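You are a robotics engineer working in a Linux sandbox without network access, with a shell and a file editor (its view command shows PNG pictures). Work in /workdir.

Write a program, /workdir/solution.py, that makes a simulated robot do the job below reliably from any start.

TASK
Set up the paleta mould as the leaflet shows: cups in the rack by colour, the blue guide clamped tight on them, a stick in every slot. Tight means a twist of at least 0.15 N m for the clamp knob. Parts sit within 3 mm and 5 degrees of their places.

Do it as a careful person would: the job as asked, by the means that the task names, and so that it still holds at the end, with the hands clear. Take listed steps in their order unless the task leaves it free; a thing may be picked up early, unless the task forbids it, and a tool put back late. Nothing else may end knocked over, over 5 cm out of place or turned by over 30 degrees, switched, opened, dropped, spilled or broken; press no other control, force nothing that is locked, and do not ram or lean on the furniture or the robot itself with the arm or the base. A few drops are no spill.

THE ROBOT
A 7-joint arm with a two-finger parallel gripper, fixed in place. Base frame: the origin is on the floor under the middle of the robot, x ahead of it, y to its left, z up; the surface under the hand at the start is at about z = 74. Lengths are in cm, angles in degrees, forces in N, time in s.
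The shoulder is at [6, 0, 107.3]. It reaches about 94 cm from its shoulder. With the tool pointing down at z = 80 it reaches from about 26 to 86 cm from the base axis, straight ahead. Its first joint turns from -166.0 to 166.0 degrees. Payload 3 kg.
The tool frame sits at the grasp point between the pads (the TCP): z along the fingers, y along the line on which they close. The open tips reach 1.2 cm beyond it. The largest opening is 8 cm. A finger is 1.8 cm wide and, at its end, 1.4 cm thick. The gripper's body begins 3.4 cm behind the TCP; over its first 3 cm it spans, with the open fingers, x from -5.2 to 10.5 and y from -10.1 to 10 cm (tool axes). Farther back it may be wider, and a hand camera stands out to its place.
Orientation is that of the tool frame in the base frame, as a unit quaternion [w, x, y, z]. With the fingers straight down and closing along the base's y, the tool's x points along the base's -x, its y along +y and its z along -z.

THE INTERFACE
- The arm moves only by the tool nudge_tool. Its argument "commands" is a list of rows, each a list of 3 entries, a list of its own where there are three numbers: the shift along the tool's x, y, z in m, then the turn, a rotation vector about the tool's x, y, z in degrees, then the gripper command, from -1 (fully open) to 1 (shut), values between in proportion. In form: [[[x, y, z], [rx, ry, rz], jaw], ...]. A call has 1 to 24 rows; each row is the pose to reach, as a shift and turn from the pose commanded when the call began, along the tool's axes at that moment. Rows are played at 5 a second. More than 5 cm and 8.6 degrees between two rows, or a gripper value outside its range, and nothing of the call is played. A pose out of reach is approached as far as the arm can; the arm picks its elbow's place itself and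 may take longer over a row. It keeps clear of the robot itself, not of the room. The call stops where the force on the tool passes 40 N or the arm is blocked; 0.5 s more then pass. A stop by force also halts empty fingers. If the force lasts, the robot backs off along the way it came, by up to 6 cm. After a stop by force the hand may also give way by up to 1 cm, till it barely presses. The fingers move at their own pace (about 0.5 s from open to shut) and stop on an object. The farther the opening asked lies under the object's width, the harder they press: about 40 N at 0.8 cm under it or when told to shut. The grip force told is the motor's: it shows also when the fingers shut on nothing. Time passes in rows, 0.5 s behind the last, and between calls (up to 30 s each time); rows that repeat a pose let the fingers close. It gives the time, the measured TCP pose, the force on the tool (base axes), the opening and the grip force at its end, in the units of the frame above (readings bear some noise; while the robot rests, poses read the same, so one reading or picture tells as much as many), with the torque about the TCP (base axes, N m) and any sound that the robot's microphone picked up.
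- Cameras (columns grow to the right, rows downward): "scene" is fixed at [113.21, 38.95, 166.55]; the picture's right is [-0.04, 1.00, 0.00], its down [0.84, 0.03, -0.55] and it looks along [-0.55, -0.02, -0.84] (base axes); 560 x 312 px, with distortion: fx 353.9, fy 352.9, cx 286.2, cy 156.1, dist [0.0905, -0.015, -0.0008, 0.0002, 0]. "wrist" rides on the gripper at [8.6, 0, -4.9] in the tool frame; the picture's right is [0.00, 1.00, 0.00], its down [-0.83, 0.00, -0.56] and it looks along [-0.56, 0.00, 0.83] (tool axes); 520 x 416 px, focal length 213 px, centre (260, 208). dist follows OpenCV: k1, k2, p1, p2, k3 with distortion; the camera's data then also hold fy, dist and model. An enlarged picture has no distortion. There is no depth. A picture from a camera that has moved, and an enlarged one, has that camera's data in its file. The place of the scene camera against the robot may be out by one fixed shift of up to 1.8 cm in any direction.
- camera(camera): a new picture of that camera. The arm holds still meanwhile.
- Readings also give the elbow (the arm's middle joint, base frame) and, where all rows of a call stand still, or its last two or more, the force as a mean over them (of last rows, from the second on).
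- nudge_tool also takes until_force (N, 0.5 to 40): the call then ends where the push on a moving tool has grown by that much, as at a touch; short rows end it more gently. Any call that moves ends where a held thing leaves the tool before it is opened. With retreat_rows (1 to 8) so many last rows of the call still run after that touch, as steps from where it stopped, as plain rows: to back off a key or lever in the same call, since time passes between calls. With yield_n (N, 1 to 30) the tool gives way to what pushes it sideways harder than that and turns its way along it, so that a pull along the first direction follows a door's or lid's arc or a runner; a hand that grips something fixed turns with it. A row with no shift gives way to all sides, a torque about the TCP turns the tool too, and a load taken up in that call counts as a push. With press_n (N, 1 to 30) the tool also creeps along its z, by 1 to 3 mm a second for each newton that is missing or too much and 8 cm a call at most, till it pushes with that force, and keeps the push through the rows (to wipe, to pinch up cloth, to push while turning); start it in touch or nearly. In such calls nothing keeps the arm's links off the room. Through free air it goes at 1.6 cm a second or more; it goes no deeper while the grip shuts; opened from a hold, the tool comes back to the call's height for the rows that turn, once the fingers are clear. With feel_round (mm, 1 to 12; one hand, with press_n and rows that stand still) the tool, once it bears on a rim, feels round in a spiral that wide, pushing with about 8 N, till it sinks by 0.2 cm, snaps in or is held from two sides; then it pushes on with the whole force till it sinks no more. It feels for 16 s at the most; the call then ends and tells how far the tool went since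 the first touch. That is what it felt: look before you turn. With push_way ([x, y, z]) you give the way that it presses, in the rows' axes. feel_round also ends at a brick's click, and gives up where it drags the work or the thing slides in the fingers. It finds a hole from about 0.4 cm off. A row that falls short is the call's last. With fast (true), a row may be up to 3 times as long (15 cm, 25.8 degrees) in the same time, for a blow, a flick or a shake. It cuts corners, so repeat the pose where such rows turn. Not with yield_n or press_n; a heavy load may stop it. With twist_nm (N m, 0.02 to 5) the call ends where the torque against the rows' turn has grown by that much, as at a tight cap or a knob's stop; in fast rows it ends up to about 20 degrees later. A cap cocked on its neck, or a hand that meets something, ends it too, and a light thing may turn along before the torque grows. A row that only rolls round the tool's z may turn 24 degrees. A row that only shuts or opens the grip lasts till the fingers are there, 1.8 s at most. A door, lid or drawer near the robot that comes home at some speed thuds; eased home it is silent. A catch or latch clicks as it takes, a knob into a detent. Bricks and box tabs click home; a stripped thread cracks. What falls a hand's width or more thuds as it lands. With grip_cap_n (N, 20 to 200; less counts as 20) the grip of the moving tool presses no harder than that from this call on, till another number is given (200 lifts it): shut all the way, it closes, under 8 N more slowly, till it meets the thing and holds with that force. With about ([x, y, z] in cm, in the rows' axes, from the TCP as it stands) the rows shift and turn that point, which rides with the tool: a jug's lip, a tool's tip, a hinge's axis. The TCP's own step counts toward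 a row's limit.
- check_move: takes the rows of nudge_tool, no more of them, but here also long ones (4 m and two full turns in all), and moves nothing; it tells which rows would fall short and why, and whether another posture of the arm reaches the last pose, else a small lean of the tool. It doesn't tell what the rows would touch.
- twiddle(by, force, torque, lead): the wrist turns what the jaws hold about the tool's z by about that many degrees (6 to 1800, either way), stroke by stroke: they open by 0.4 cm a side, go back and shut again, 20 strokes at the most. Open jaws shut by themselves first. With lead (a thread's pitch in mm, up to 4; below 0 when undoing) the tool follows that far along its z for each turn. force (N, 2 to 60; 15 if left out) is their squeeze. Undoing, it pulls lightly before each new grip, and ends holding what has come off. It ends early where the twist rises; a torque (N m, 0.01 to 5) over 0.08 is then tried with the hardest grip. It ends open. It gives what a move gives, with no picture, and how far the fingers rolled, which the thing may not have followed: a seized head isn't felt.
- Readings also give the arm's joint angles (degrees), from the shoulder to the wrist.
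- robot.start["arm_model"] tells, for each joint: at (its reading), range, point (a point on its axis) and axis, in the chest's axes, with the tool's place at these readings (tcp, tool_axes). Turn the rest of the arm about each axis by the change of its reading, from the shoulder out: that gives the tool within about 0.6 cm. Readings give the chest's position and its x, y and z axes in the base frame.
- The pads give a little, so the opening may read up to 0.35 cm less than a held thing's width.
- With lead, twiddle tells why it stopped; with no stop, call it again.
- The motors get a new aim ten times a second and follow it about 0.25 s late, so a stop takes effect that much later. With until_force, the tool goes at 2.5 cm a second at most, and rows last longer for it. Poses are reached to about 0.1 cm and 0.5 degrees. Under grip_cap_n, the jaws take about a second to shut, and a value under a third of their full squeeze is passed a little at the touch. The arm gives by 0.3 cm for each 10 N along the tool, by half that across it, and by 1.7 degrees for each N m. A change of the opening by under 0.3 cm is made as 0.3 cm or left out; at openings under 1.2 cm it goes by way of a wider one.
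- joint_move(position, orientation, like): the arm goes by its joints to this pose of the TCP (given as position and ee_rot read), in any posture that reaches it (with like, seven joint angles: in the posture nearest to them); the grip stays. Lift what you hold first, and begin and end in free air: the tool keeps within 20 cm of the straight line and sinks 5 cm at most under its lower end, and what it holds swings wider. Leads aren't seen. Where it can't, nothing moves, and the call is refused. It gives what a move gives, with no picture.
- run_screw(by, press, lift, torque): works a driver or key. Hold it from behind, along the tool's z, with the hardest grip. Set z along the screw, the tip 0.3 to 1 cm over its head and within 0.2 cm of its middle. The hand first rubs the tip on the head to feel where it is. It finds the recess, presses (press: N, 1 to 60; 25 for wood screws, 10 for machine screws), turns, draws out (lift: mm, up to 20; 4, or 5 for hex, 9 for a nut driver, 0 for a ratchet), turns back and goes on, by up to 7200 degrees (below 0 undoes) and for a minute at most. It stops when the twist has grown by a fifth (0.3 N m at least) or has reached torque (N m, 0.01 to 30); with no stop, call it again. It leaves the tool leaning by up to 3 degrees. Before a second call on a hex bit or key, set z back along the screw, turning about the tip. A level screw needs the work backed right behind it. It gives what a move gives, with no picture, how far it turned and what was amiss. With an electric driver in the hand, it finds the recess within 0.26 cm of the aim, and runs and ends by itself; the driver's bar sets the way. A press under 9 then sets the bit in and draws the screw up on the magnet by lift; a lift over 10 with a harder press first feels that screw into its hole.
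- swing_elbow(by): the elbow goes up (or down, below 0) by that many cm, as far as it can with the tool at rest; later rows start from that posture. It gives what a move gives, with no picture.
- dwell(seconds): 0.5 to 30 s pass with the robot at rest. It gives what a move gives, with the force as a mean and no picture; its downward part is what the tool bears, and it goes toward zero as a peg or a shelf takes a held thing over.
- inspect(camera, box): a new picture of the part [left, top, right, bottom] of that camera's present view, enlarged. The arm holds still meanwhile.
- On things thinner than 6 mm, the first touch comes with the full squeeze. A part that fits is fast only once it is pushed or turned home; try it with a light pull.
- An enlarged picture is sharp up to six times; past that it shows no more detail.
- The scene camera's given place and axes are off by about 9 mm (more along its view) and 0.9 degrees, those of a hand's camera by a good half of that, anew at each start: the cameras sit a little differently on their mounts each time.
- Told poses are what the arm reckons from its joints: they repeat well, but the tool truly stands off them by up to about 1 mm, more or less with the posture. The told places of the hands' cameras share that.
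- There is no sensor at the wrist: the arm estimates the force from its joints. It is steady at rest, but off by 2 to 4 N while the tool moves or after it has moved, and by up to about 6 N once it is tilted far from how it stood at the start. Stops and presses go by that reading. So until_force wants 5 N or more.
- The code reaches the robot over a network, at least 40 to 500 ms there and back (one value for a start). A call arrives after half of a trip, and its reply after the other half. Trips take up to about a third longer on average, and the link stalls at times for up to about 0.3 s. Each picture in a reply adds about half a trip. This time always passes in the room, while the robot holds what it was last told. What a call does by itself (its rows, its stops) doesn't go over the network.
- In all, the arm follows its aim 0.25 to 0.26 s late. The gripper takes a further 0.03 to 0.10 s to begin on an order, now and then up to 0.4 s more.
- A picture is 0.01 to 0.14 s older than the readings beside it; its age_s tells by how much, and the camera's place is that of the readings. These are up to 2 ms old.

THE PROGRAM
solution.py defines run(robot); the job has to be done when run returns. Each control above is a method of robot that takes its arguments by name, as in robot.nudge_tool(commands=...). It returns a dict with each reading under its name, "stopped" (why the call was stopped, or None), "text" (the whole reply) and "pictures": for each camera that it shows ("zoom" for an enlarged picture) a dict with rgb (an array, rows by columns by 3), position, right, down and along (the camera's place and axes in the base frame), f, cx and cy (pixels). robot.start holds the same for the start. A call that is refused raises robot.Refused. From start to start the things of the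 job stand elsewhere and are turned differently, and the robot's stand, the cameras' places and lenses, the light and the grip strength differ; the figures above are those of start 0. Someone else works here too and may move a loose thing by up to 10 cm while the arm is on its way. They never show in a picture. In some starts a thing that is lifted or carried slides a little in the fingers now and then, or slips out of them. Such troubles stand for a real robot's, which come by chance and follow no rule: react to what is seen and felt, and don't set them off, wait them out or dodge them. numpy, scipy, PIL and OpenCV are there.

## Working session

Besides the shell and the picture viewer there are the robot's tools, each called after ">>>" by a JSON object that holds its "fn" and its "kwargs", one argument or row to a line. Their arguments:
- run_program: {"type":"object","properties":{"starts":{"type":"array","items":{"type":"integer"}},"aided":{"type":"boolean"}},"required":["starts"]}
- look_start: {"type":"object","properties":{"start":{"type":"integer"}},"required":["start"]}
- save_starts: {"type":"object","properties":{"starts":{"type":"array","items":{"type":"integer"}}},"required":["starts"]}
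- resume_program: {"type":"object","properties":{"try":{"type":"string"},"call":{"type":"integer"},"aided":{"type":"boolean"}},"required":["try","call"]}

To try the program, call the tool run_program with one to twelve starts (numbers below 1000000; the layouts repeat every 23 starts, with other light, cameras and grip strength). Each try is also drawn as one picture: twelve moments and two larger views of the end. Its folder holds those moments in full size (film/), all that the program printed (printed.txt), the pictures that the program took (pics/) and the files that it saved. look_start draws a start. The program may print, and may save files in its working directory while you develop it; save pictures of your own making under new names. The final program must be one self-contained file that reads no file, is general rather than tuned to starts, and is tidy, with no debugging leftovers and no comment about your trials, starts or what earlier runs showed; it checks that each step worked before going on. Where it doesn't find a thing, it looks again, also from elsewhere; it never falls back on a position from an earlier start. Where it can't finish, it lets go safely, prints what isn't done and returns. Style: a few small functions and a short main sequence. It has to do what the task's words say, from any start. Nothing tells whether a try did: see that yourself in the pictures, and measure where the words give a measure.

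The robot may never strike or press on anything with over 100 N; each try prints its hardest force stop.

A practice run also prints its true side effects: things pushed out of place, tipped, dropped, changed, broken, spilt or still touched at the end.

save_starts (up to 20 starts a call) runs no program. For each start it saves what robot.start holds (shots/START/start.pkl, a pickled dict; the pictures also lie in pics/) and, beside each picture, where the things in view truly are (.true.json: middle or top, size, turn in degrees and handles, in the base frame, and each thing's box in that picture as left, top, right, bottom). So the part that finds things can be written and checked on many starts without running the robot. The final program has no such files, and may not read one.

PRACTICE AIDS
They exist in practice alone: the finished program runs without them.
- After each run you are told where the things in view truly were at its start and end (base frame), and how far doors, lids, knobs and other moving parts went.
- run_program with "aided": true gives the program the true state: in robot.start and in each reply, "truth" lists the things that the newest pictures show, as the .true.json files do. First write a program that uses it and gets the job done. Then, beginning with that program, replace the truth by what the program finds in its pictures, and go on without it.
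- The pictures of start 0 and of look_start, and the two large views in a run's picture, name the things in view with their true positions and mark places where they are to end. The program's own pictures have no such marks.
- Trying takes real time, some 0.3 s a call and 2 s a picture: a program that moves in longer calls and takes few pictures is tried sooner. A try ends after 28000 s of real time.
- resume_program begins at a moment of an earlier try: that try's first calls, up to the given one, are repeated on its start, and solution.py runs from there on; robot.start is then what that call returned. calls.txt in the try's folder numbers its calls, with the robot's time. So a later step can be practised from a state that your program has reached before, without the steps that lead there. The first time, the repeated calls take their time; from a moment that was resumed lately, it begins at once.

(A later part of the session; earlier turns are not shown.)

View /workdir/v/a.png

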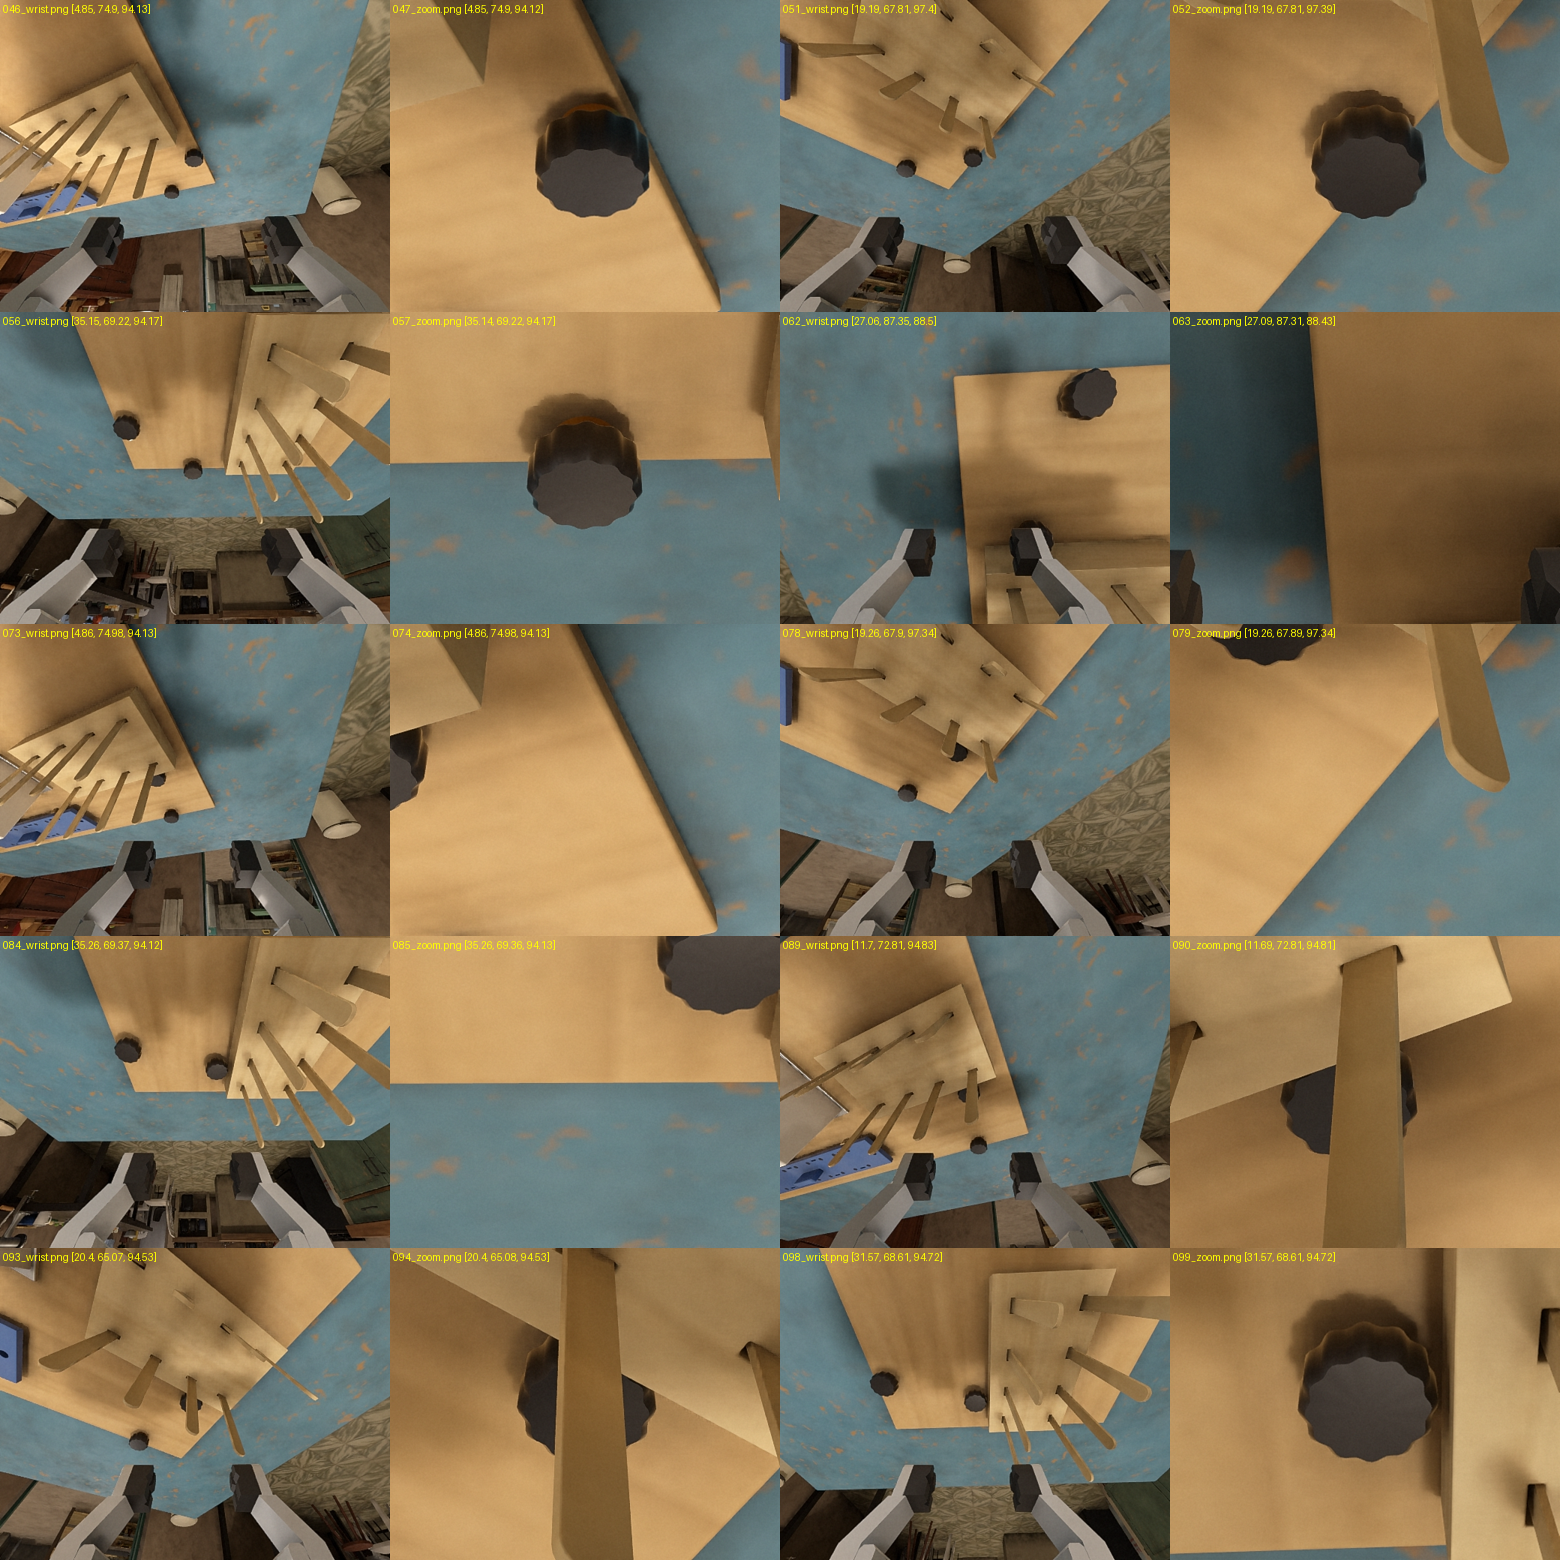

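```bash
cd /workdir && cat src/g_bench.py src/i_plan.py
```

```text
# ---------------------------------------------------------------- the bench: what stands where, and safe ways between

CARRY_REACH = 70.0


class Bench:
    """What is known about the table, and moves that keep clear of it."""

    def __init__(self, robot):
        self.arm = Arm(robot)
        self.board = self.rack = self.leaflet = self.holder = None
        self.things = []
        self.held = self.hold = None
        self.aim, self.snags = self.arm.pose, []

    def all(self, kind):
        return [thing for thing in self.things if thing.kind is kind]

    def fixtures(self):
        boxes = [box(self.board, *corners) for corners in [TABLE, BOARD] + SUPPORTS] + [box(self.rack, *corners) for corners in RACK_BOXES]
        boxes.append(box(self.leaflet @ LEAFLET_FACE, (-LEAFLET_HEIGHT / 2, -LEAFLET_WIDTH / 2, -0.5),
                         (LEAFLET_HEIGHT / 2, LEAFLET_WIDTH / 2, 0.3)))
        boxes.append(box(self.leaflet, (-22, -LEAFLET_WIDTH / 2, 0), (-12, LEAFLET_WIDTH / 2, 20)))
        return boxes + [box(self.holder, *HOLDER)]

    def obstacles(self, *without):
        return self.fixtures() + [box(thing.pose, *corners) for thing in self.things for corners in thing.kind.boxes
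                                  if thing.pose is not None and thing not in (*without, self.held)]

    def keep_outs(self):
        """The obstacles, and all the room into which a part may have been moved."""
        return self.obstacles() + [box(self.board, (-14, -55, -20), (30, 45, 11.5))]

    def move_rack(self, pose):
        """Notes where the rack is now; what sits in it goes along."""
        for thing in self.things:
            if thing.done:
                thing.pose = pose @ inv(self.rack) @ thing.pose
        self.rack = pose

    def free_seats(self, thing):
        """The seats for its kind that no other thing takes up."""
        others = [inv(self.rack) @ other.pose for other in self.all(thing.kind) if other is not thing and other.pose is not None]
        return [seat for seat in thing.kind.seats if all(apart(seat, pose) > 2 for pose in others)]

    def gaps(self, poses, joints, boxes, opening=None):
        """The gaps that the hand with its load, and the arm, leave at each pose."""
        balls = hand_balls(self.arm.width if opening is None else opening)
        if self.held:
            load = self.held.kind.balls
            balls = np.concatenate([balls, np.column_stack([carry(self.held.in_hand, load[:, :3]), load[:, 3]])])
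        return clearance(boxes, poses, balls), self.arm.linkage.clearance(boxes, joints)

    def snagged(self, poses):
        """For each tool pose, how often a step that aimed near it has gone wrong."""
        return sum((np.linalg.norm(poses[:, :2, 3] - snag[:2, 3], axis=1) < 2.5)
                   & (np.linalg.norm(poses[:, :3, :3] - snag[:3, :3], axis=(1, 2)) < 0.3) for snag in self.snags)

    def dodge(self, poses, swing):
        """That swing of the elbow, or as much more as keeps it off the robot's own pole at these poses and a little lower."""
        linkage, poses = self.arm.linkage, np.concatenate([poses, shift(z=-6) @ poses])
        while swing < 40 and linkage.clearance([POLE], linkage.solve(poses, swing)[0]).min() < 2.5:
            swing += 10
        return swing

    def drawn_in(self, postures):
        """The tool's poses and joint angles along a way, bent toward the robot where a load that fell would land out of reach."""
        linkage = self.arm.linkage
        poses = linkage.poses(postures)
        if self.held:
            loads = ((poses @ self.held.in_hand)[:, :3, 3] - linkage.shoulder) * (1, 1, 0)
            to_an_end = np.linalg.norm(loads[:, None] - loads[[0, -1]], axis=2).min(1)
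            pulls = np.clip(np.linalg.norm(loads, axis=1) - CARRY_REACH, 0, 2 * to_an_end)
            pulled = np.array([shift(*-pull * unit(load)) for pull, load in zip(pulls, loads)]) @ poses
            joints, reached = linkage.solve(pulled, care=0.4)
            if pulls.any() and reached.all():
                return pulled, joints
        return poses, postures

    def route(self, goal, swing, height):
        """Three legs to the goal (up to that height, across by the joints, down), the joint angles on each and whether they reach."""
        arm, linkage = self.arm, self.arm.linkage
        start, end = [shift(z=max(height - pose[2, 3], 0)) @ pose for pose in (arm.pose, goal)]
        up, down = [arm.pose] + between(arm.pose, start, 3), [end] + between(end, goal, 3)
        joints, reached = linkage.solve(up + [start, end] + down, np.repeat([arm.joints[2], 0, swing], [len(up), 2, len(down)]), 0.4)
        first, last = joints[len(up):len(up) + 2]
        first[6] += np.round((arm.joints[6] - first[6]) / 360) * 360
        poses, across = self.drawn_in(np.linspace(first, last, int((np.abs(last - first) / [3, 3, 5, 5, 6, 6, 6]).max()) + 2))
        legs = up, [start] + list(poses[1:-1]) + [end], down
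        return legs, (joints[:len(up)], across, joints[-len(down):]), reached[len(up) + 1:].all()

    def travel(self, goal, swing=0.0):
        """Goes to a pose in free air by the lowest clear way, and arrives with the elbow at that swing."""
        arm, boxes, best, self.aim = self.arm, self.keep_outs(), (-99, None), goal
        for height in min(arm.pose[2, 3], goal[2, 3]) + np.array([0, 2, 4, 6, 9, 12, 16, 21, 27, 34, 42]):
            legs, joints, reached = self.route(goal, swing, height)
            up, across, down = [np.array(self.gaps(*leg, boxes)).T - (1.5, 4.5) for leg in zip(legs, joints)]
            spare = min((up - np.minimum(up[0] - 0.1, 0)).min(), across.min(), (down - np.minimum(down[-1] - 0.1, 0)).min())
            if reached and spare > best[0]:
                best = spare, legs
            if best[0] >= 0:
                break
        if best[0] < -1:
            raise Trouble("no clear way for the arm")
        for leg, elbow in zip(best[1], (None, 0.0, swing)):
            self.go(leg, elbow)

    def go(self, leg, elbow):
        """Follows one leg of a route, in short parts while the elbow has to change."""
        arm = self.arm
        way = [pose for a, b in zip([arm.pose] + leg[1:], leg[1:]) for pose in between(a, b, 4.6, 8)]
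        while way:
            count = 24
            if elbow is not None:
                near_pole = self.dodge([arm.pose] + way[:24], elbow) != elbow
                arm.pose_elbow(self.dodge([arm.pose] + way[:6], elbow) if near_pole else elbow)
                count = 6 if near_pole or abs(arm.joints[2] - elbow) > 20 else 24
            part, way = way[:count], way[count:]
            if way or apart(arm.pose, part[-1]) > 0.25 or np.linalg.norm(rotvec(inv(arm.pose) @ part[-1])) > 0.5:
                stop = arm.follow(between(arm.pose, part[0], 4.9, 8.5) + part[1:])
                if stop == OUT_OF_REACH:
                    arm.straighten()
                if stop:
                    raise Trouble(f"a move was stopped: {stop}")

    def hidden(self, view, thing):
        """Whether something else stands between the camera and a thing."""
        return distance_to(self.obstacles(thing), np.linspace(view.pose[:3, 3], thing.middle, 60)).min() < 0.7

    def bearing(self, point):
        return heading(point - self.arm.linkage.shoulder)

    def reach(self, thing):
        return np.linalg.norm((thing.middle - self.arm.linkage.shoulder)[:2])

    def view_of(self, point, distance, yaw, lean=0.0):
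        """Looks at a point with the hand camera, from as near to the wished stand as the arm can."""
        mount, stands = self.arm.mounts[0], []
        for farther, swing, tilt in itertools.product((0, 4, 9, 16), (0, 20, -20, 45, -45, 80, -80), (0, 12, -12, 26)):
            pose = downward((0, 0, 0), self.bearing(point) + yaw + swing, lean + tilt)
            pose[:3, 3] = point - carry(pose @ mount, (distance + farther) * Z)
            crowded = max(self.bearing(pose[:3, 3]) - POLE_BEARING - 15, 0)
            stands.append((farther / 4 + abs(swing) / 20 + abs(tilt) / 12 + crowded / 4, pose))
        poses = [pose for _, pose in sorted(stands, key=lambda stand: stand[0])]
        joints, reached = self.arm.linkage.solve(poses)
        hand, links = self.gaps(poses, joints, self.keep_outs())
        for good in np.flatnonzero(reached & (hand > 2) & (links > 4))[:12:3]:
            with contextlib.suppress(Trouble):
                self.travel(poses[good])
                return self.arm.look()
        raise Trouble("no place to look from")

    def views_of(self, frame, points, yaws, lean):
        """Enlarged pictures of the points, from these yaws to the frame's x."""
        middle = points.mean(0)
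        square = (heading(frame[:3, 0]) - self.bearing(middle) + 90) % 180 - 90
        return [self.arm.zoom(self.view_of(middle, 24, square + yaw, lean), points, 12) for yaw in yaws]


# ---------------------------------------------------------------- choosing holds

Step = namedtuple("Step", "cost hold tool stop seat swing", defaults=(None, None, 0.0))
REGRIP_COST = 2.5
GYRATION = 3.9
PUSHER_TILTS = (0, 0), (0, 15), (0, 30), (15, 0), (-15, 0), (25, 0), (-25, 0)


def strain(bench, thing, tools, width, swing=0.0):
    """What it costs to hold a thing with the tool at each pose; infinite where the arm can't, or would touch.

    For a stick the fingertips may graze the ground, and close at a slope.
    """
    costs, boxes = np.full(len(tools), np.inf), bench.obstacles(thing)
    graze, slope = (0.35, 0.35) if thing.kind is STICK else (0.0, 0.15)
    tools = shift(z=graze) @ tools
    live = np.flatnonzero((tools[:, 2, 2] < -0.4) & (np.abs(tools[:, 2, 1]) < slope) & bench.arm.linkage.spans(tools))
    if not len(live):
        return costs
    boxes = [one for one in boxes if distance_to([one], tools[live, :3, 3]).min() < 45]
    near = [one for one in boxes if distance_to([one], tools[live, :3, 3]).min() < 20]
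    gap = clearance(near, tools[live], hand_balls(width + 2 * MARGIN))
    live, gap = live[gap > 0.12], gap[gap > 0.12]
    if len(live):
        joints, reached = bench.arm.linkage.solve(tools[live], swing)
        room = bench.arm.linkage.clearance(boxes, joints)
        cost = (2 * np.exp(-gap / 0.3) + 2 * np.exp(-room / 1.5) + 2 * (1 + tools[live, 2, 2]) + 0.5 * ramp(joints[:, 3], 55, 31)
                + ramp(np.abs(joints[:, 6] + 45), 100, 150) + ramp(np.abs(tools[live, 2, 1]), 0.1, 0.3)
                + 2 * ramp(joints[:, 5], 15, 0) + 0.5 * bench.snagged(tools[live]))
        costs[live] = np.where(reached & (room > 1.2), cost, np.inf)
    return costs


def with_headroom(bench, costs, tools, heights):
    """The costs of tool poses, infinite where the arm can't also hold the tool that much higher."""
    live, raised = np.isfinite(costs), np.array(tools)
    raised[..., 2, 3] += heights
    if live.any():
        live[live] = bench.arm.linkage.solve(raised[live], care=0.6)[1]
    return np.where(live, costs, np.inf)


def hold_costs(bench, thing, poses, holds):
    """For each pose of a thing and each hold, the least cost and the tool's pose, over the thing's like sides."""
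    tools = np.asarray(poses)[:, None, None] @ np.array(thing.kind.likes) @ np.array([hold.pose for hold in holds])[:, None]
    costs, widths = np.empty(tools.shape[:3]), np.array([hold.width for hold in holds])
    for width in set(widths):
        some = tools[:, widths == width]
        costs[:, widths == width] = strain(bench, thing, some.reshape(-1, 4, 4), width).reshape(some.shape[:3])
    best = costs.argmin(2)[..., None, None, None]
    return costs.min(2) + [hold.cost for hold in holds], np.take_along_axis(tools, best, 2)[:, :, 0]


def free_spot(bench, thing):
    """The middle of the emptiest level patch within easy reach, short of where the elbow meets the robot's pole."""
    boxes = bench.obstacles(thing)
    points = carry(bench.board, grid(np.arange(-20, 30, 2.0), np.arange(-50, 50, 2.0), [0.0]).reshape(-1, 3))
    heights = ground(boxes, points[:, None] + ring(6, 6, 0, 6, 8))
    points[:, 2] = heights[:, 0]
    offsets = (points - bench.arm.linkage.shoulder).T
    reach = np.hypot(*offsets[:2])
    merit = np.minimum(distance_to(boxes[2:], points + 5 * Z), 18) - 0.5 * np.maximum(np.abs(reach - 62) - 6, 0)
    merit -= 0.02 * np.linalg.norm(points - thing.middle, axis=1) + np.maximum(heading(offsets) - POLE_BEARING + 8, 0)
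    return points[np.where((np.ptp(heights, axis=1) < 0.1) & (heights[:, 0] > 0), merit, -99).argmax()]


def stops_for(bench, thing, high=True):
    """Poses in which a thing may be set down for a new hold; a knob has room to be turned over on the guide."""
    spots = [free_spot(bench, thing)]
    if thing.kind is KNOB and high and covered(bench):
        spots += [carry(bench.rack, (0, y, GUIDE_TOP)) for y in (-7.0, 7.0)]
    return [level(spot, bench.bearing(spot) + yaw) @ rest for spot in spots for rest in thing.kind.rests[:2 + (thing.kind is CUP)]
            for yaw in np.arange(0, 360 / thing.kind.sides if rest[2, 2] > 0.5 else 360, 45)]


def plan(bench, thing, seats, direct=False):
    """The cheapest first step toward one of the seats, or None where no hold reaches the thing."""
    holds, stops = thing.kind.holds, [bench.rack @ seat for seat in seats]
    (here,), (tools,) = hold_costs(bench, thing, [thing.pose], holds)
    at_release = [hold._replace(pose=shift(z=hold.drop) @ hold.pose, cost=hold.cost if hold.final else np.inf) for hold in holds]
    onward = there = with_headroom(bench, *hold_costs(bench, thing, stops, at_release), [thing.kind.hover - hold.drop for hold in holds])
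    if not direct and (here + there).min() > REGRIP_COST and np.isfinite(here).any():
        stops += stops_for(bench, thing)
        costs = hold_costs(bench, thing, stops[len(seats):], holds)[0]
        for _ in range(4):
            onward = np.vstack([there, costs + (costs + onward.min(0)).min(1)[:, None] + REGRIP_COST])
    stop, hold = np.unravel_index((here + onward).argmin(), onward.shape)
    cost = here[hold] + onward[stop, hold]
    return Step(cost, holds[hold], tools[hold], stops[stop], seats[stop] if stop < len(seats) else None) if np.isfinite(cost) else None


def pinches(thing, yaw):
    """The nearest points at which fingers that close across that yaw meet two sides of a thing: each with width and slant."""
    frame = level(thing.middle, yaw)
    for corners, _ in thing.kind.bodies:
        corners = carry(inv(frame) @ thing.pose, corners)
        faces = ConvexHull(corners).equations
        sides = faces[faces[:, 1] > 0], faces[faces[:, 1] <= 0] * (1, -1, 1, 1)
        for z in corners[:, 2].max() - np.array([0.2, 0.5, 0.9, 1.4]):
            found = []
            for x in np.arange(corners[:, 0].min() + 0.2, 0.6, 0.3):
                depths = [-(side @ (x, 0, z, 1)) / np.maximum(side[:, 1], 1e-6) for side in sides]
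                slant = max(angle(side[depth.argmin(), :3], Y) for side, depth in zip(sides, depths))
                left, right = depths[0].min(), depths[1].min()
                if slant < 27 and 1.2 < left + right < 8 - 2 * MARGIN:
                    found.append((carry(frame, (x, (left - right) / 2, z)), left + right, slant))
            yield from found[:3]


def plan_fetch(bench, thing):
    """A pinch with the very fingertips and the arm stretched out, for a thing that no proper hold reaches; or None."""
    tools, doubts, widths, steps = [], [], [], []
    for yaw in bench.bearing(thing.middle) + np.array([0, 7, -7, 15, -15, 25, -25, 37, -37, 50, -50, 70, -70]):
        stances = [(downward((0, 0, 0), yaw + 180, -lean) @ shift(-x, 0, -z), doubt) for lean in (0, 10, 18, 22, 26, 29, 32, 36, 40, 45)
                   for x, z, doubt in ((0, 0.2, 0), (0.2, 0.6, 0.4), (-0.4, 0.9, 1), (0.1, 0.9, 1), (0.6, 0.9, 1.5))]
        for (point, width, slant), (stance, doubt) in itertools.product(pinches(thing, yaw), stances):
            tools.append(shift(*point) @ stance)
            doubts.append(doubt + slant / 15 + 0.3 * np.linalg.norm(point - thing.middle))
            widths.append(min(round(2 * width + 0.3 + 1.8 * np.tan(np.radians(slant))) / 2, 8 - 2 * MARGIN))
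    tools, doubts, widths = np.array(tools), np.array(doubts), np.array(widths)
    for swings in ((0,), (-30, 30), (-60, 60)):
        for swing, width in itertools.product(swings, set(widths)):
            some = tools[widths == width]
            costs = strain(bench, thing, some, width, swing) + doubts[widths == width]
            tool = some[costs.argmin()]
            steps += [Step(costs.min(), Hold(inv(thing.pose) @ tool, width, 0), tool, swing=swing)] * int(np.isfinite(costs.min()))
        if steps:
            return min(steps, key=lambda step: step.cost)
    return None


def at_its_turn(bench, thing):
    """The bench as it will stand when a cup or a knob is needed."""
    later, guide = copy.copy(bench), copy.copy(bench.all(GUIDE)[0])
    later.things = [other for other in bench.things if other is thing or other.kind in (KNOB, STICK)] + [guide]
    if thing.kind is KNOB:
        guide.seat, guide.pose = GUIDE.seats[0], bench.rack @ GUIDE.seats[0]
    return later


def handiest(bench, cups):
    """The cup that is easy to grip in the most ways."""
    return max(cups, key=lambda cup: -1 if cup.lost else np.exp(-hold_costs(bench, cup, [cup.pose], CUP.holds)[0]).sum())


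def fetch_costs(bench, thing):
    """What it costs to fetch a thing now, and at its turn."""
    steps = plan_fetch(bench, thing), plan_fetch(at_its_turn(bench, thing), thing)
    return [step.cost if step else np.inf for step in steps]


def pushed(thing, way, length, lever=0.0):
    """Where a thing ends when pushed so far along a heading; pushed to the left of its middle, it swings round like a trailer."""
    frame = level(thing.middle, way)
    back = carry(inv(frame) @ thing.pose, thing.kind.corners)[:, 0].min()
    slant, arm = np.arctan2(lever, -back), np.hypot(lever, back)
    swing = 2 * np.arctan(np.tan(slant / 2) * np.exp(length * arm / (arm ** 2 + GYRATION ** 2))) - slant
    return frame @ shift(back + length, lever) @ turn(z=-np.degrees(swing)) @ shift(-back, -lever) @ inv(frame) @ thing.pose


def slides(bench, thing, pushes):
    """The pushes by which a thing could slide freely, each with the bench and the thing as they would then stand."""
    moved, trial, boxes = copy.copy(thing), copy.copy(bench), bench.obstacles(thing)
    trial.things = [moved if other is thing else other for other in bench.things]
    for way, length, lever in pushes:
        path = [pushed(thing, way, part, lever) for part in np.linspace(0, length, int(length) + 2)[1:]]
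        moved.pose = path[-1]
        if clearance(boxes, shift(z=0.3) @ path, thing.kind.balls).min() > -0.1:
            yield (way, length, lever), trial, moved


def sweeps(bench, thing, cup, way, length, lever):
    """Steps in which a cup is set down behind a thing for a push: with its broad side, or with its narrow one to turn it."""
    (here,), (tools,) = hold_costs(bench, cup, [cup.pose], CUP.holds)
    frame, boxes = level(thing.middle, way), bench.obstacles(thing)
    walls = np.pad(np.linspace(*np.split(CUP.corners, 2), 30).reshape(-1, 3), ((0, 0), (0, 1)))
    back, _, foot = carry(inv(frame) @ thing.pose, thing.kind.corners).min(0)
    face = shift(-2.25, 0.9 * np.sign(lever)) @ turn(z=90) if lever else shift(x=-0.9)
    sides, heights = [lever] if lever else (0, 0.9, -0.9, 1.6, -1.6), [0.4] + [TABLE_DROP + 0.3] * (thing.kind is CUP)
    for side, height, (heel, lean) in itertools.product(sides, heights, PUSHER_TILTS):
        start = frame @ shift(back - 0.5 - lean / 20, side, foot + height + abs(heel) / 27) @ turn(heel, lean) @ face
        end = shift(*frame[:3, 0] * (length + 0.5)) @ start
        path = between(start, end, 2) + [start]
        if min(clearance(boxes, shift(*frame[:3, 1] * miss) @ path, walls).min() for miss in (-0.4, 0.4)) > 0.2:
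            costs = here + hold_costs(bench, cup, [start, end], CUP.holds)[0].sum(0)
            doubt = abs(side - lever) + height + (abs(heel) + lean) / 30
            yield Step(costs.min() + doubt, CUP.holds[costs.argmin()], tools[costs.argmin()], start), end[:3, 3] - start[:3, 3]


def plan_rake(bench, thing, cup, limit):
    """A push with a cup after which fetching a thing costs less than the limit: a step, a shift and the thing's pose; or None.

    With no limit, a push that brings the thing nearer, or gives it more room, will do for a start.
    """
    pushes = list(itertools.product(heading(bench.board[:3, 0]) + np.arange(84, 277, 8), (2, 3.5, 6, 9, 13, 18), [0]))
    if thing.kind is CUP and abs(thing.pose[2, 2]) < 0.7:
        pushes += itertools.product(heading(thing.pose[:3, 2]) + np.array([18, -18, 162, -162]), (4, 7), [0])
        pushes += itertools.product(heading(thing.pose[:3, 2]) + np.array([90, -90]), (3, 4.5, 6, 8), (3.1, -3.1))
    walls, options = bench.obstacles(thing)[1:], []
    for push, trial, moved in slides(bench, thing, pushes):
        before, after = (bench.reach(one) - 3 * min(distance_to(walls, one.middle), 4.5) for one in (thing, moved))
        cost = min(*fetch_costs(trial, moved), 15 - (before - after) / 2 if after < before - 1 else np.inf)
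        if cost < limit:
            options += [(2 * cost + step.cost + push[1] / 8, step, travel, moved.pose) for step, travel in sweeps(bench, thing, cup, *push)]
    return cheapest(options)


def plan_drag(bench, stick):
    """A tool pose with the shut fingertips on a stick, the elbow's swing, and a shift to where a hold reaches the stick; or None."""
    stances = [downward((0, 0, 0), heading(bench.rack[:3, 0]) + yaw, -lean) @ shift(*side * Y - FINGERTIP * (np.sign(lean), 1, 1))
               for yaw in range(0, 360, 20) for lean in (-28, 10, 25, 32, 40) for side in (-0.7, 0.7)]
    tools, pulls = np.concatenate([shift(*carry(stick.pose, height * Z)) @ stances for height in (0.7, 3, 5.7, 8.4, 10.7)]), []
    for swing in (0, -60, 60):
        here = strain(bench, stick, tools, -2 * MARGIN, swing)
        best = np.argsort(here)[:min(np.isfinite(here).sum(), 60)]
        pushes = itertools.product(heading(bench.board[:3, 0]) + np.arange(0, 360, 15), (2, 4, 7, 11, 16, 22), [0]) if len(best) else []
        for (_, length, _), trial, moved in slides(bench, stick, pushes):
            travel = moved.middle - stick.middle
            costs = np.mean([strain(bench, stick, shift(*part) @ tools[best], -2 * MARGIN, swing) for part in np.linspace(0, travel, 6)], 0)
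            step = np.isfinite(costs.min()) and plan(trial, moved, bench.free_seats(stick)[:2])
            if step:
                pulls.append((step.cost + 2 * costs.min() + length / 5, tools[best[costs.argmin()]], swing, travel))
        if pulls:
            break
    return cheapest(pulls)


def cheapest(options):
    """Of tuples that begin with a cost, the rest of the cheapest; None where none is finite."""
    best = min(options, key=lambda option: option[0], default=[np.inf])
    return best[1:] if np.isfinite(best[0]) else None


def easiest(bench, poses, height=4.0):
    """Of these poses of the held thing and their likes, the one that the tool lowers it to most easily from that height, or None."""
    poses = [pose @ like for pose in poses for like in bench.held.kind.likes]
    tools = shift(z=0.3) @ np.array(poses) @ inv(bench.held.in_hand)
    costs = with_headroom(bench, strain(bench, bench.held, tools, bench.arm.width), tools, height)
    return poses[costs.argmin()] if np.isfinite(costs.min()) else None
```

```bash
cd /workdir && cat src/j_handle.py; cat dev/mk; ls dev; cat dev/o72.py
```

```text
# ---------------------------------------------------------------- picking up and setting down

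def close_up(bench, thing, view=None):
    """An enlarged picture of a thing from where the hand is."""
    view = view or bench.arm.look()
    pose = bench.arm.pose @ thing.in_hand if thing is bench.held else thing.pose
    return bench.arm.zoom(view, carry(pose, thing.kind.corners), 22)


def check_round(bench, thing):
    """Looks at a thing and its neighbours once more, and fails if one of them has moved."""
    view = bench.arm.look()
    for other in bench.all(CUP) + bench.all(KNOB):
        if not other.done and other is not thing and other.pose is not None and np.linalg.norm(other.middle - thing.middle) < 16:
            score = agreement([view], other, other.pose)
            if score is not None and score < 0.3 and not bench.hidden(view, other):
                note('BYSTANDER', other.name, score)
                other.astray = True
    close = close_up(bench, thing, view)
    score, pose = settle([close], thing, thing.pose, (0.7, 0.7, 0.03, 0, 0, 10))
    keep('hovers', close)
    note('hover', thing.name, round(score, 2), pz(inv(thing.pose) @ pose))
    if score > thing.kind.least + 0.15:
        thing.pose = pose
    elif score < thing.kind.least - 0.2 or apart(pose, thing.pose) > 0.5:
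        thing.astray = True
    if any(other.astray for other in bench.things):
        raise Trouble("something has moved")


def holding(bench):
    return bench.held is not None and bench.arm.width > max(bench.hold.width - 1.2, bench.hold.width / 3)


def check_load(bench):
    """Measures how the held thing sits in the fingers."""
    arm, thing = bench.arm, bench.held
    if not holding(bench):
        raise Trouble(f"the {thing.name} is not in the hand")
    if thing.kind is STICK:
        return
    view, fits, pads = close_up(bench, thing), [], level(arm.pose[:3, 3], heading(arm.pose[:3, 1]) - 90)
    slips = ((0, 0, 0.3), (0, 0, 0.7), (0.9, 0, 0.7), (0, 12, 0.7), (0, -12, 0.7), (1.8, 0, 0.7), (0, 28, 0.7), (0, -28, 0.7))
    for sideways, (slide, swing, reach) in itertools.product((0.5 * (thing.kind is GUIDE), 0.5), slips):
        guess = shift(z=-slide) @ arm.pose @ turn(y=swing) @ thing.in_hand
        pose, share = fit([view], guess, thing.shape, (sideways, 0.03, 0.5, 1, 6, 1), (reach, 0.35, 0.22, 0.15, 0.1), inv(guess) @ pads)
        fits.append((share - 0.2 * sideways, agreement([view], thing, pose) or 0.0, pose))
        share, score, pose = max(fits, key=lambda found: found[0] + 0.4 * found[1])
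        if len(fits) > 1 and score > thing.kind.least and share > 0.4:
            break
    keep('loads', view)
    note('load', thing.name, score, share, pz(inv(arm.pose) @ pose @ inv(thing.in_hand)), arm.width)
    if score < thing.kind.least - 0.15:
        raise Trouble(f"the {thing.name} sits askew in the hand")
    thing.in_hand = inv(arm.pose) @ pose


def height_over(thing, tool):
    """How far the tool has to rise for its fingertips to be well over the thing."""
    return max(carry(thing.pose, thing.kind.corners)[:, 2].max() - tool[2, 3], 0) + 3.5


def descend(arm, tool, force, beyond=0.12):
    """Goes straight down to a pose and a little beyond, slowly at the end, till a touch; gives how far short it ended."""
    start, near = shift(z=max(arm.pose[2, 3] - tool[2, 3] - 0.3, 0.5)) @ tool, shift(z=0.5) @ tool
    arm.line(start)
    way = between(start, near, 0.3) + between(near, shift(z=-beyond) @ tool, 0.11)
    stop = arm.follow(way + way[-1:], until_force=force)
    note('lower', bool(stop), pz(inv(tool) @ arm.pose), arm.force)
    return arm.pose[2, 3] - tool[2, 3]


def pick_up(bench, thing, step):
    arm, hold = bench.arm, step.hold
    thing.pose = step.tool @ inv(hold.pose)
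    arm.jaws(hold.width + 2 * MARGIN)
    bench.travel(shift(z=height_over(thing, step.tool)) @ step.tool, step.swing)
    if thing.kind is not STICK:
        check_round(bench, thing)
    tool, thing.sure = thing.pose @ hold.pose, False
    if step.swing:
        arm.pose_elbow(bench.dodge([tool], step.swing), 2)
    room = arm.linkage.clearance(bench.obstacles(thing), arm.linkage.solve([tool], arm.joints[2])[0])[0]
    note('links', arm.joints, room)
    if room < 0.7:
        raise Trouble(f"the arm has no room at the {thing.name}")
    if descend(arm, tool, 8, 0.3) > 0.5 if hold.drop else descend(arm, tool, 12, 0) > 0.4:
        raise Trouble(f"the fingers met something at the {thing.name}")
    arm.jaws(0, grip_cap_n=thing.kind.grip)
    note('grip', arm.width, pz(inv(tool) @ arm.pose), arm.joints)
    bench.held, bench.hold = thing, hold
    thing.in_hand = inv(shift(z=arm.pose[2, 3] - tool[2, 3]) @ tool) @ thing.pose
    if not holding(bench) or arm.width > hold.width + 0.8:
        bench.held = None
        raise Trouble(f"the {thing.name} was missed")
    arm.rise(3.5, 1.0)
    check_load(bench)


def bring_over(bench, pose, height):
    """Carries the held thing to a height over the pose and measures the hold there; gives the like pose it chose."""
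    pose = easiest(bench, [pose], height)
    if pose is None:
        raise Trouble(f"the {bench.held.name} sits badly in the hand")
    bench.travel(shift(z=height) @ pose @ inv(bench.held.in_hand))
    check_load(bench)
    return pose


def lower(bench, pose, force=9):
    """Lowers the held thing straight onto a pose; gives how far short it ended."""
    short = descend(bench.arm, pose @ inv(bench.held.in_hand), force)
    if not holding(bench):
        raise Trouble(f"the {bench.held.name} slipped out")
    return short


def let_go(bench):
    arm, thing = bench.arm, bench.held
    thing.pose, bench.held = arm.pose @ thing.in_hand, None
    arm.jaws(arm.width + 2 * MARGIN + 0.1)
    arm.rise(height_over(thing, arm.pose), 2.0)


def set_down(bench, pose):
    thing = bench.held
    pose = bring_over(bench, pose, 3)
    lower(bench, pose)
    let_go(bench)
    score, thing.pose = settle([close_up(bench, thing)], thing, pose, (0.7, 0.7, 0.03, 0, 0, 10))
    note('down', round(score, 2), pz(inv(pose) @ thing.pose))
    thing.sure = thing.kind is CUP and score > 0.85


def put_aside(bench):
    """Sets the held thing down on a free spot, in whatever way it can."""
    thing = bench.held
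    pose = easiest(bench, stops_for(bench, thing, high=False))
    if pose is None:
        spot = free_spot(bench, thing)
        pose = downward(spot, bench.bearing(spot)) @ thing.in_hand
        pose = shift(z=max(spot[2] - carry(pose, thing.kind.corners)[:, 2].min(), 1.4)) @ pose
    bench.travel(shift(z=4) @ pose @ inv(thing.in_hand))
    lower(bench, shift(z=-0.5) @ pose)
    let_go(bench)


def recover(bench):
    """Frees the hand after a step that went wrong."""
    arm, thing = bench.arm, bench.held
    if holding(bench):
        try:
            put_aside(bench)
        except Trouble:
            if holding(bench):
                raise
    if bench.held:
        thing.pose, thing.astray, bench.held = arm.pose @ thing.in_hand, True, None
        thing.pose = shift(z=min(ground(bench.obstacles(thing), thing.middle) + 2 - thing.middle[2], 0)) @ thing.pose
        for other in bench.all(CUP) + bench.all(KNOB):
            other.sure = False
    elif arm.opening < 1:
        arm.jaws(arm.width + 2 * MARGIN)
    if arm.pose[2, 3] < BOARD_HEIGHT + 16:
        arm.rise(4)


def sits(bench, thing, seat):
    """Whether a thing is home in that seat."""
    offset, middle = inv(bench.rack @ seat) @ thing.pose, thing.seated.kind.middle
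    miss = carry(offset, middle) - middle
    return np.abs(miss).max() < 0.4 and miss[2] < 0.2 and angle(offset[:3, 2], Z) < 5


def seats_for(bench, thing):
    """The free seats in which a thing belongs."""
    return [seat for seat in bench.free_seats(thing)
            if thing.kind is not CUP or seat[1, 3] == COLUMNS[COLOURS.index(thing.material)]]


def persist(attempt, bench, *arguments, patience=25):
    """Repeats an attempt till it reports success, and frees the hand after each mishap."""
    for _ in range(80):
        try:
            if attempt(bench, *arguments):
                return
        except (Trouble, bench.arm.robot.Refused) as trouble:
            note('TROUBLE', trouble, pz(inv(bench.rack) @ bench.arm.pose), bench.arm.width)
            patience -= 9 if isinstance(trouble, Lost) else 1
            if patience < 0:
                raise
            bench.snags.append(bench.aim)
            recover(bench)
    raise Trouble("a step did not come to its end")


def next_of(bench, things):
    """The thing that is easiest to bring to its seat; a fallen stick goes first, unless standing ones are in its way."""
    def cost(thing):
        if thing.lost:
            return 99
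        step = plan(bench, thing, seats_for(bench, thing), direct=not thing.fallen)
        return (step.cost if step else 50 + thing.setbacks) - 99 * (thing.fallen and (step is not None or thing.middle[2] > BOARD_HEIGHT + BLOCK_TOP))
    return things[0] if len(things) == 1 else min(things, key=cost)


def drag(bench, stick):
    """Slides a stick into the open under the shut fingertips; False where there is no way to."""
    arm, found = bench.arm, plan_drag(bench, stick)
    if found is None:
        return False
    tool, swing, travel = found
    note('DRAG', pz(inv(bench.rack) @ stick.pose), pz(inv(bench.rack) @ tool), travel @ bench.rack[:3, :3])
    stick.sure = False
    arm.jaws(0)
    bench.travel(shift(z=height_over(stick, tool)) @ tool, swing)
    descend(arm, tool, 6, 0.4)
    arm.line(shift(*travel) @ arm.pose, 0.8, press_n=8, push_way=(-arm.pose[2, :3]).tolist())
    stick.pose = shift(*travel) @ stick.pose
    arm.rise(4)
    return True


def rake(bench, thing):
    """Pushes a thing that is hard to fetch to a better place with a cup, and puts the cup back; False where no push would help."""
    arm, cost = bench.arm, min(fetch_costs(bench, thing))
    if cost < 3.3 + thing.setbacks / 2 or thing.setbacks > 8 or covered(bench):
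        return False
    cup = handiest(bench, [cup for cup in bench.all(CUP) if cup is not thing])
    take_stock(bench, None if cup.done else cup)
    home, seat, found = cup.pose, cup.seat, plan_rake(bench, thing, cup, cost - 0.6)
    if found is None:
        return False
    step, travel, goal = found
    note('RAKE', thing.name, cost, cup.name, cup.done, step.cost, pz(inv(bench.board) @ thing.pose), pz(inv(bench.board) @ step.stop), travel @ bench.board[:3, :3])
    cup.seat, thing.sure, thing.setbacks = None, False, thing.setbacks + 1
    pick_up(bench, cup, step)
    if lower(bench, bring_over(bench, step.stop, 4)) > 0.5:
        raise Trouble(f"the cup met something at the {thing.name}")
    arm.line(shift(*travel) @ arm.pose, 0.4, until_force=7)
    thing.pose = goal
    note('RAKED', pz(inv(bench.board) @ goal), arm.force)
    arm.rise(4)
    check_load(bench)
    if seat is None:
        set_down(bench, home)
    else:
        seat_cup(bench, seat)
    return True


def fetch(bench, thing, limit=np.inf):
    """Takes a thing to a free spot with the very fingertips; False where that would cost more than the limit."""
    step = plan_fetch(bench, thing)
    if step is None or step.cost >= limit:
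        return False
    note('FETCH', thing.name, step.cost, pz(inv(bench.board) @ thing.pose), bench.reach(thing), pz(step.hold.pose), step.hold.width)
    pick_up(bench, thing, step)
    put_aside(bench)
    return True


def bring_near(bench, thing):
    """Takes a far thing one step nearer; True once it can be got at when its turn comes, or nothing more helps."""
    take_stock(bench, thing)
    proper = plan(at_its_turn(bench, thing), thing, seats_for(bench, thing))
    if bench.reach(thing) < 70 or proper and (thing.kind is CUP or bench.reach(thing) < 82):
        return True
    note('FAR', thing.name, pz(inv(bench.board) @ thing.pose), proper and proper.cost)
    if proper:
        return not fetch(bench, thing, 2)
    return not (rake(bench, thing) or fetch(bench, thing, fetch_costs(bench, thing)[1] + 1))


def work_free(bench, thing):
    """Takes a thing that no proper hold reaches one step into the open."""
    if not (drag(bench, thing) if thing.kind is STICK else rake(bench, thing) or fetch(bench, thing)):
        thing.sure, thing.setbacks = False, thing.setbacks + 1
        raise Trouble(f"the {thing.name} is out of reach")


def install(bench, things, put_in):
    """Takes one of the things one step toward its seat; True once all are seen to be home."""
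    take_stock(bench)
    if all(thing.done for thing in things):
        return True
    thing = next_of(bench, [thing for thing in things if not thing.done])
    take_stock(bench, thing)
    seats = seats_for(bench, thing)
    thing.seat = next((seat for seat in seats if sits(bench, thing, seat)), None)
    if thing.done:
        return False
    step = plan(bench, thing, seats)
    if step is None:
        work_free(bench, thing)
        return False
    note('plan', thing.name, round(step.cost, 2), pz(inv(bench.rack) @ thing.pose), 'hold', pz(step.hold.pose), step.hold.width, 'stop', step.stop is None or pz(inv(bench.rack) @ step.stop))
    for other in things:
        other.sure &= not other.fallen
    pick_up(bench, thing, step)
    if step.seat is None:
        set_down(bench, step.stop)
    else:
        put_in(bench, step.seat)
    return False
#!/bin/sh
# usage: mk job [checkpoint file]
cd /workdir && cat src/[a-y]_*.py dev/dbg.py dev/$1.py > solution.py
if [ -n "$2" ]; then echo "BLOB = '$(base64 -w0 $2)'" >> solution.py; python3 -c "import pickle;print('call',pickle.load(open('$2','rb'))['n'])"; fi
python3 -c "import solution"
ba0.py
ba1.py
c0.npy
col.py
dbg.py
ed.py
ends.py
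ev.sh
final
g1.py
g2.py
g3.py
geo.py
lib.py
loadset.py
m.py
mk
mont.py
o1.py
o10.py
o11.py
o12.py
o13.py
o14.py
o15.py
o16.py
o17.py
o18.py
o19.py
o2.py
o20.py
o21.py
o22.py
o23.py
o24.py
o25.py
o26.py
o27.py
o28.py
o3.py
o30.py
o31.py
o32.py
o33.py
o34.py
o35.py
o36.py
o37.py
o38.py
o39.py
o4.py
o40.py
o41.py
o42.py
o43.py
o44.py
o45.py
o46.py
o47.py
o48.py
o49.py
o5.py
o50.py
o51.py
o52.py
o53.py
o54.py
o55.py
o56.py
o57.py
o58.py
o59.py
o6.py
o60.py
o61.py
o62.py
o63.py
o64.py
o65.py
o66.py
o67.py
o68.py
o69.py
o7.py
o70.py
o71.py
o72.py
o8.py
o9.py
pm.py
sh.sh
sheet.py
shots.py
st.py
stickposes.pkl
t1.py
t10.py
t11.py
t12.py
t13.py
t14.py
t15.py
t16.py
t17.py
t18.py
t19.py
t2.py
t3.py
t4.py
t5.py
t6.py
t7.py
t8.py
t9.py
tab.py
import sys,time; sys.path.insert(0,'dev')
from o35 import *
b=bench_cp('065_start3','survey'); L=load('runs/065_start3/log.pkl')
lib.note=lambda *a:print('   ',*[round(x,2) if isinstance(x,float) else x for x in a])
for c in b.all(CUP): c.sure=False
t=b.all(CUP)[4]; print('truth',carry(inv(b.rack),(74.6,42.9,76.8)))
for n in (259,271):
    close=[v for v in L['located'] if v.n==n]; wide=[v for v in L['around'] if v.n==n]
    print(n,len(close),len(wide))
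    for views,half in ((close,7),(wide,20)):
        if seek(b,t,views,carry(b.board,(24.5,-20,0)),half): print('     middle',carry(inv(b.rack),t.middle),t.pose[:3,2])
close=[v for v in L['located'] if v.n==259]; wide=[v for v in L['around'] if v.n==259]
save([big(v,0.7) for v in close+wide],3)
```

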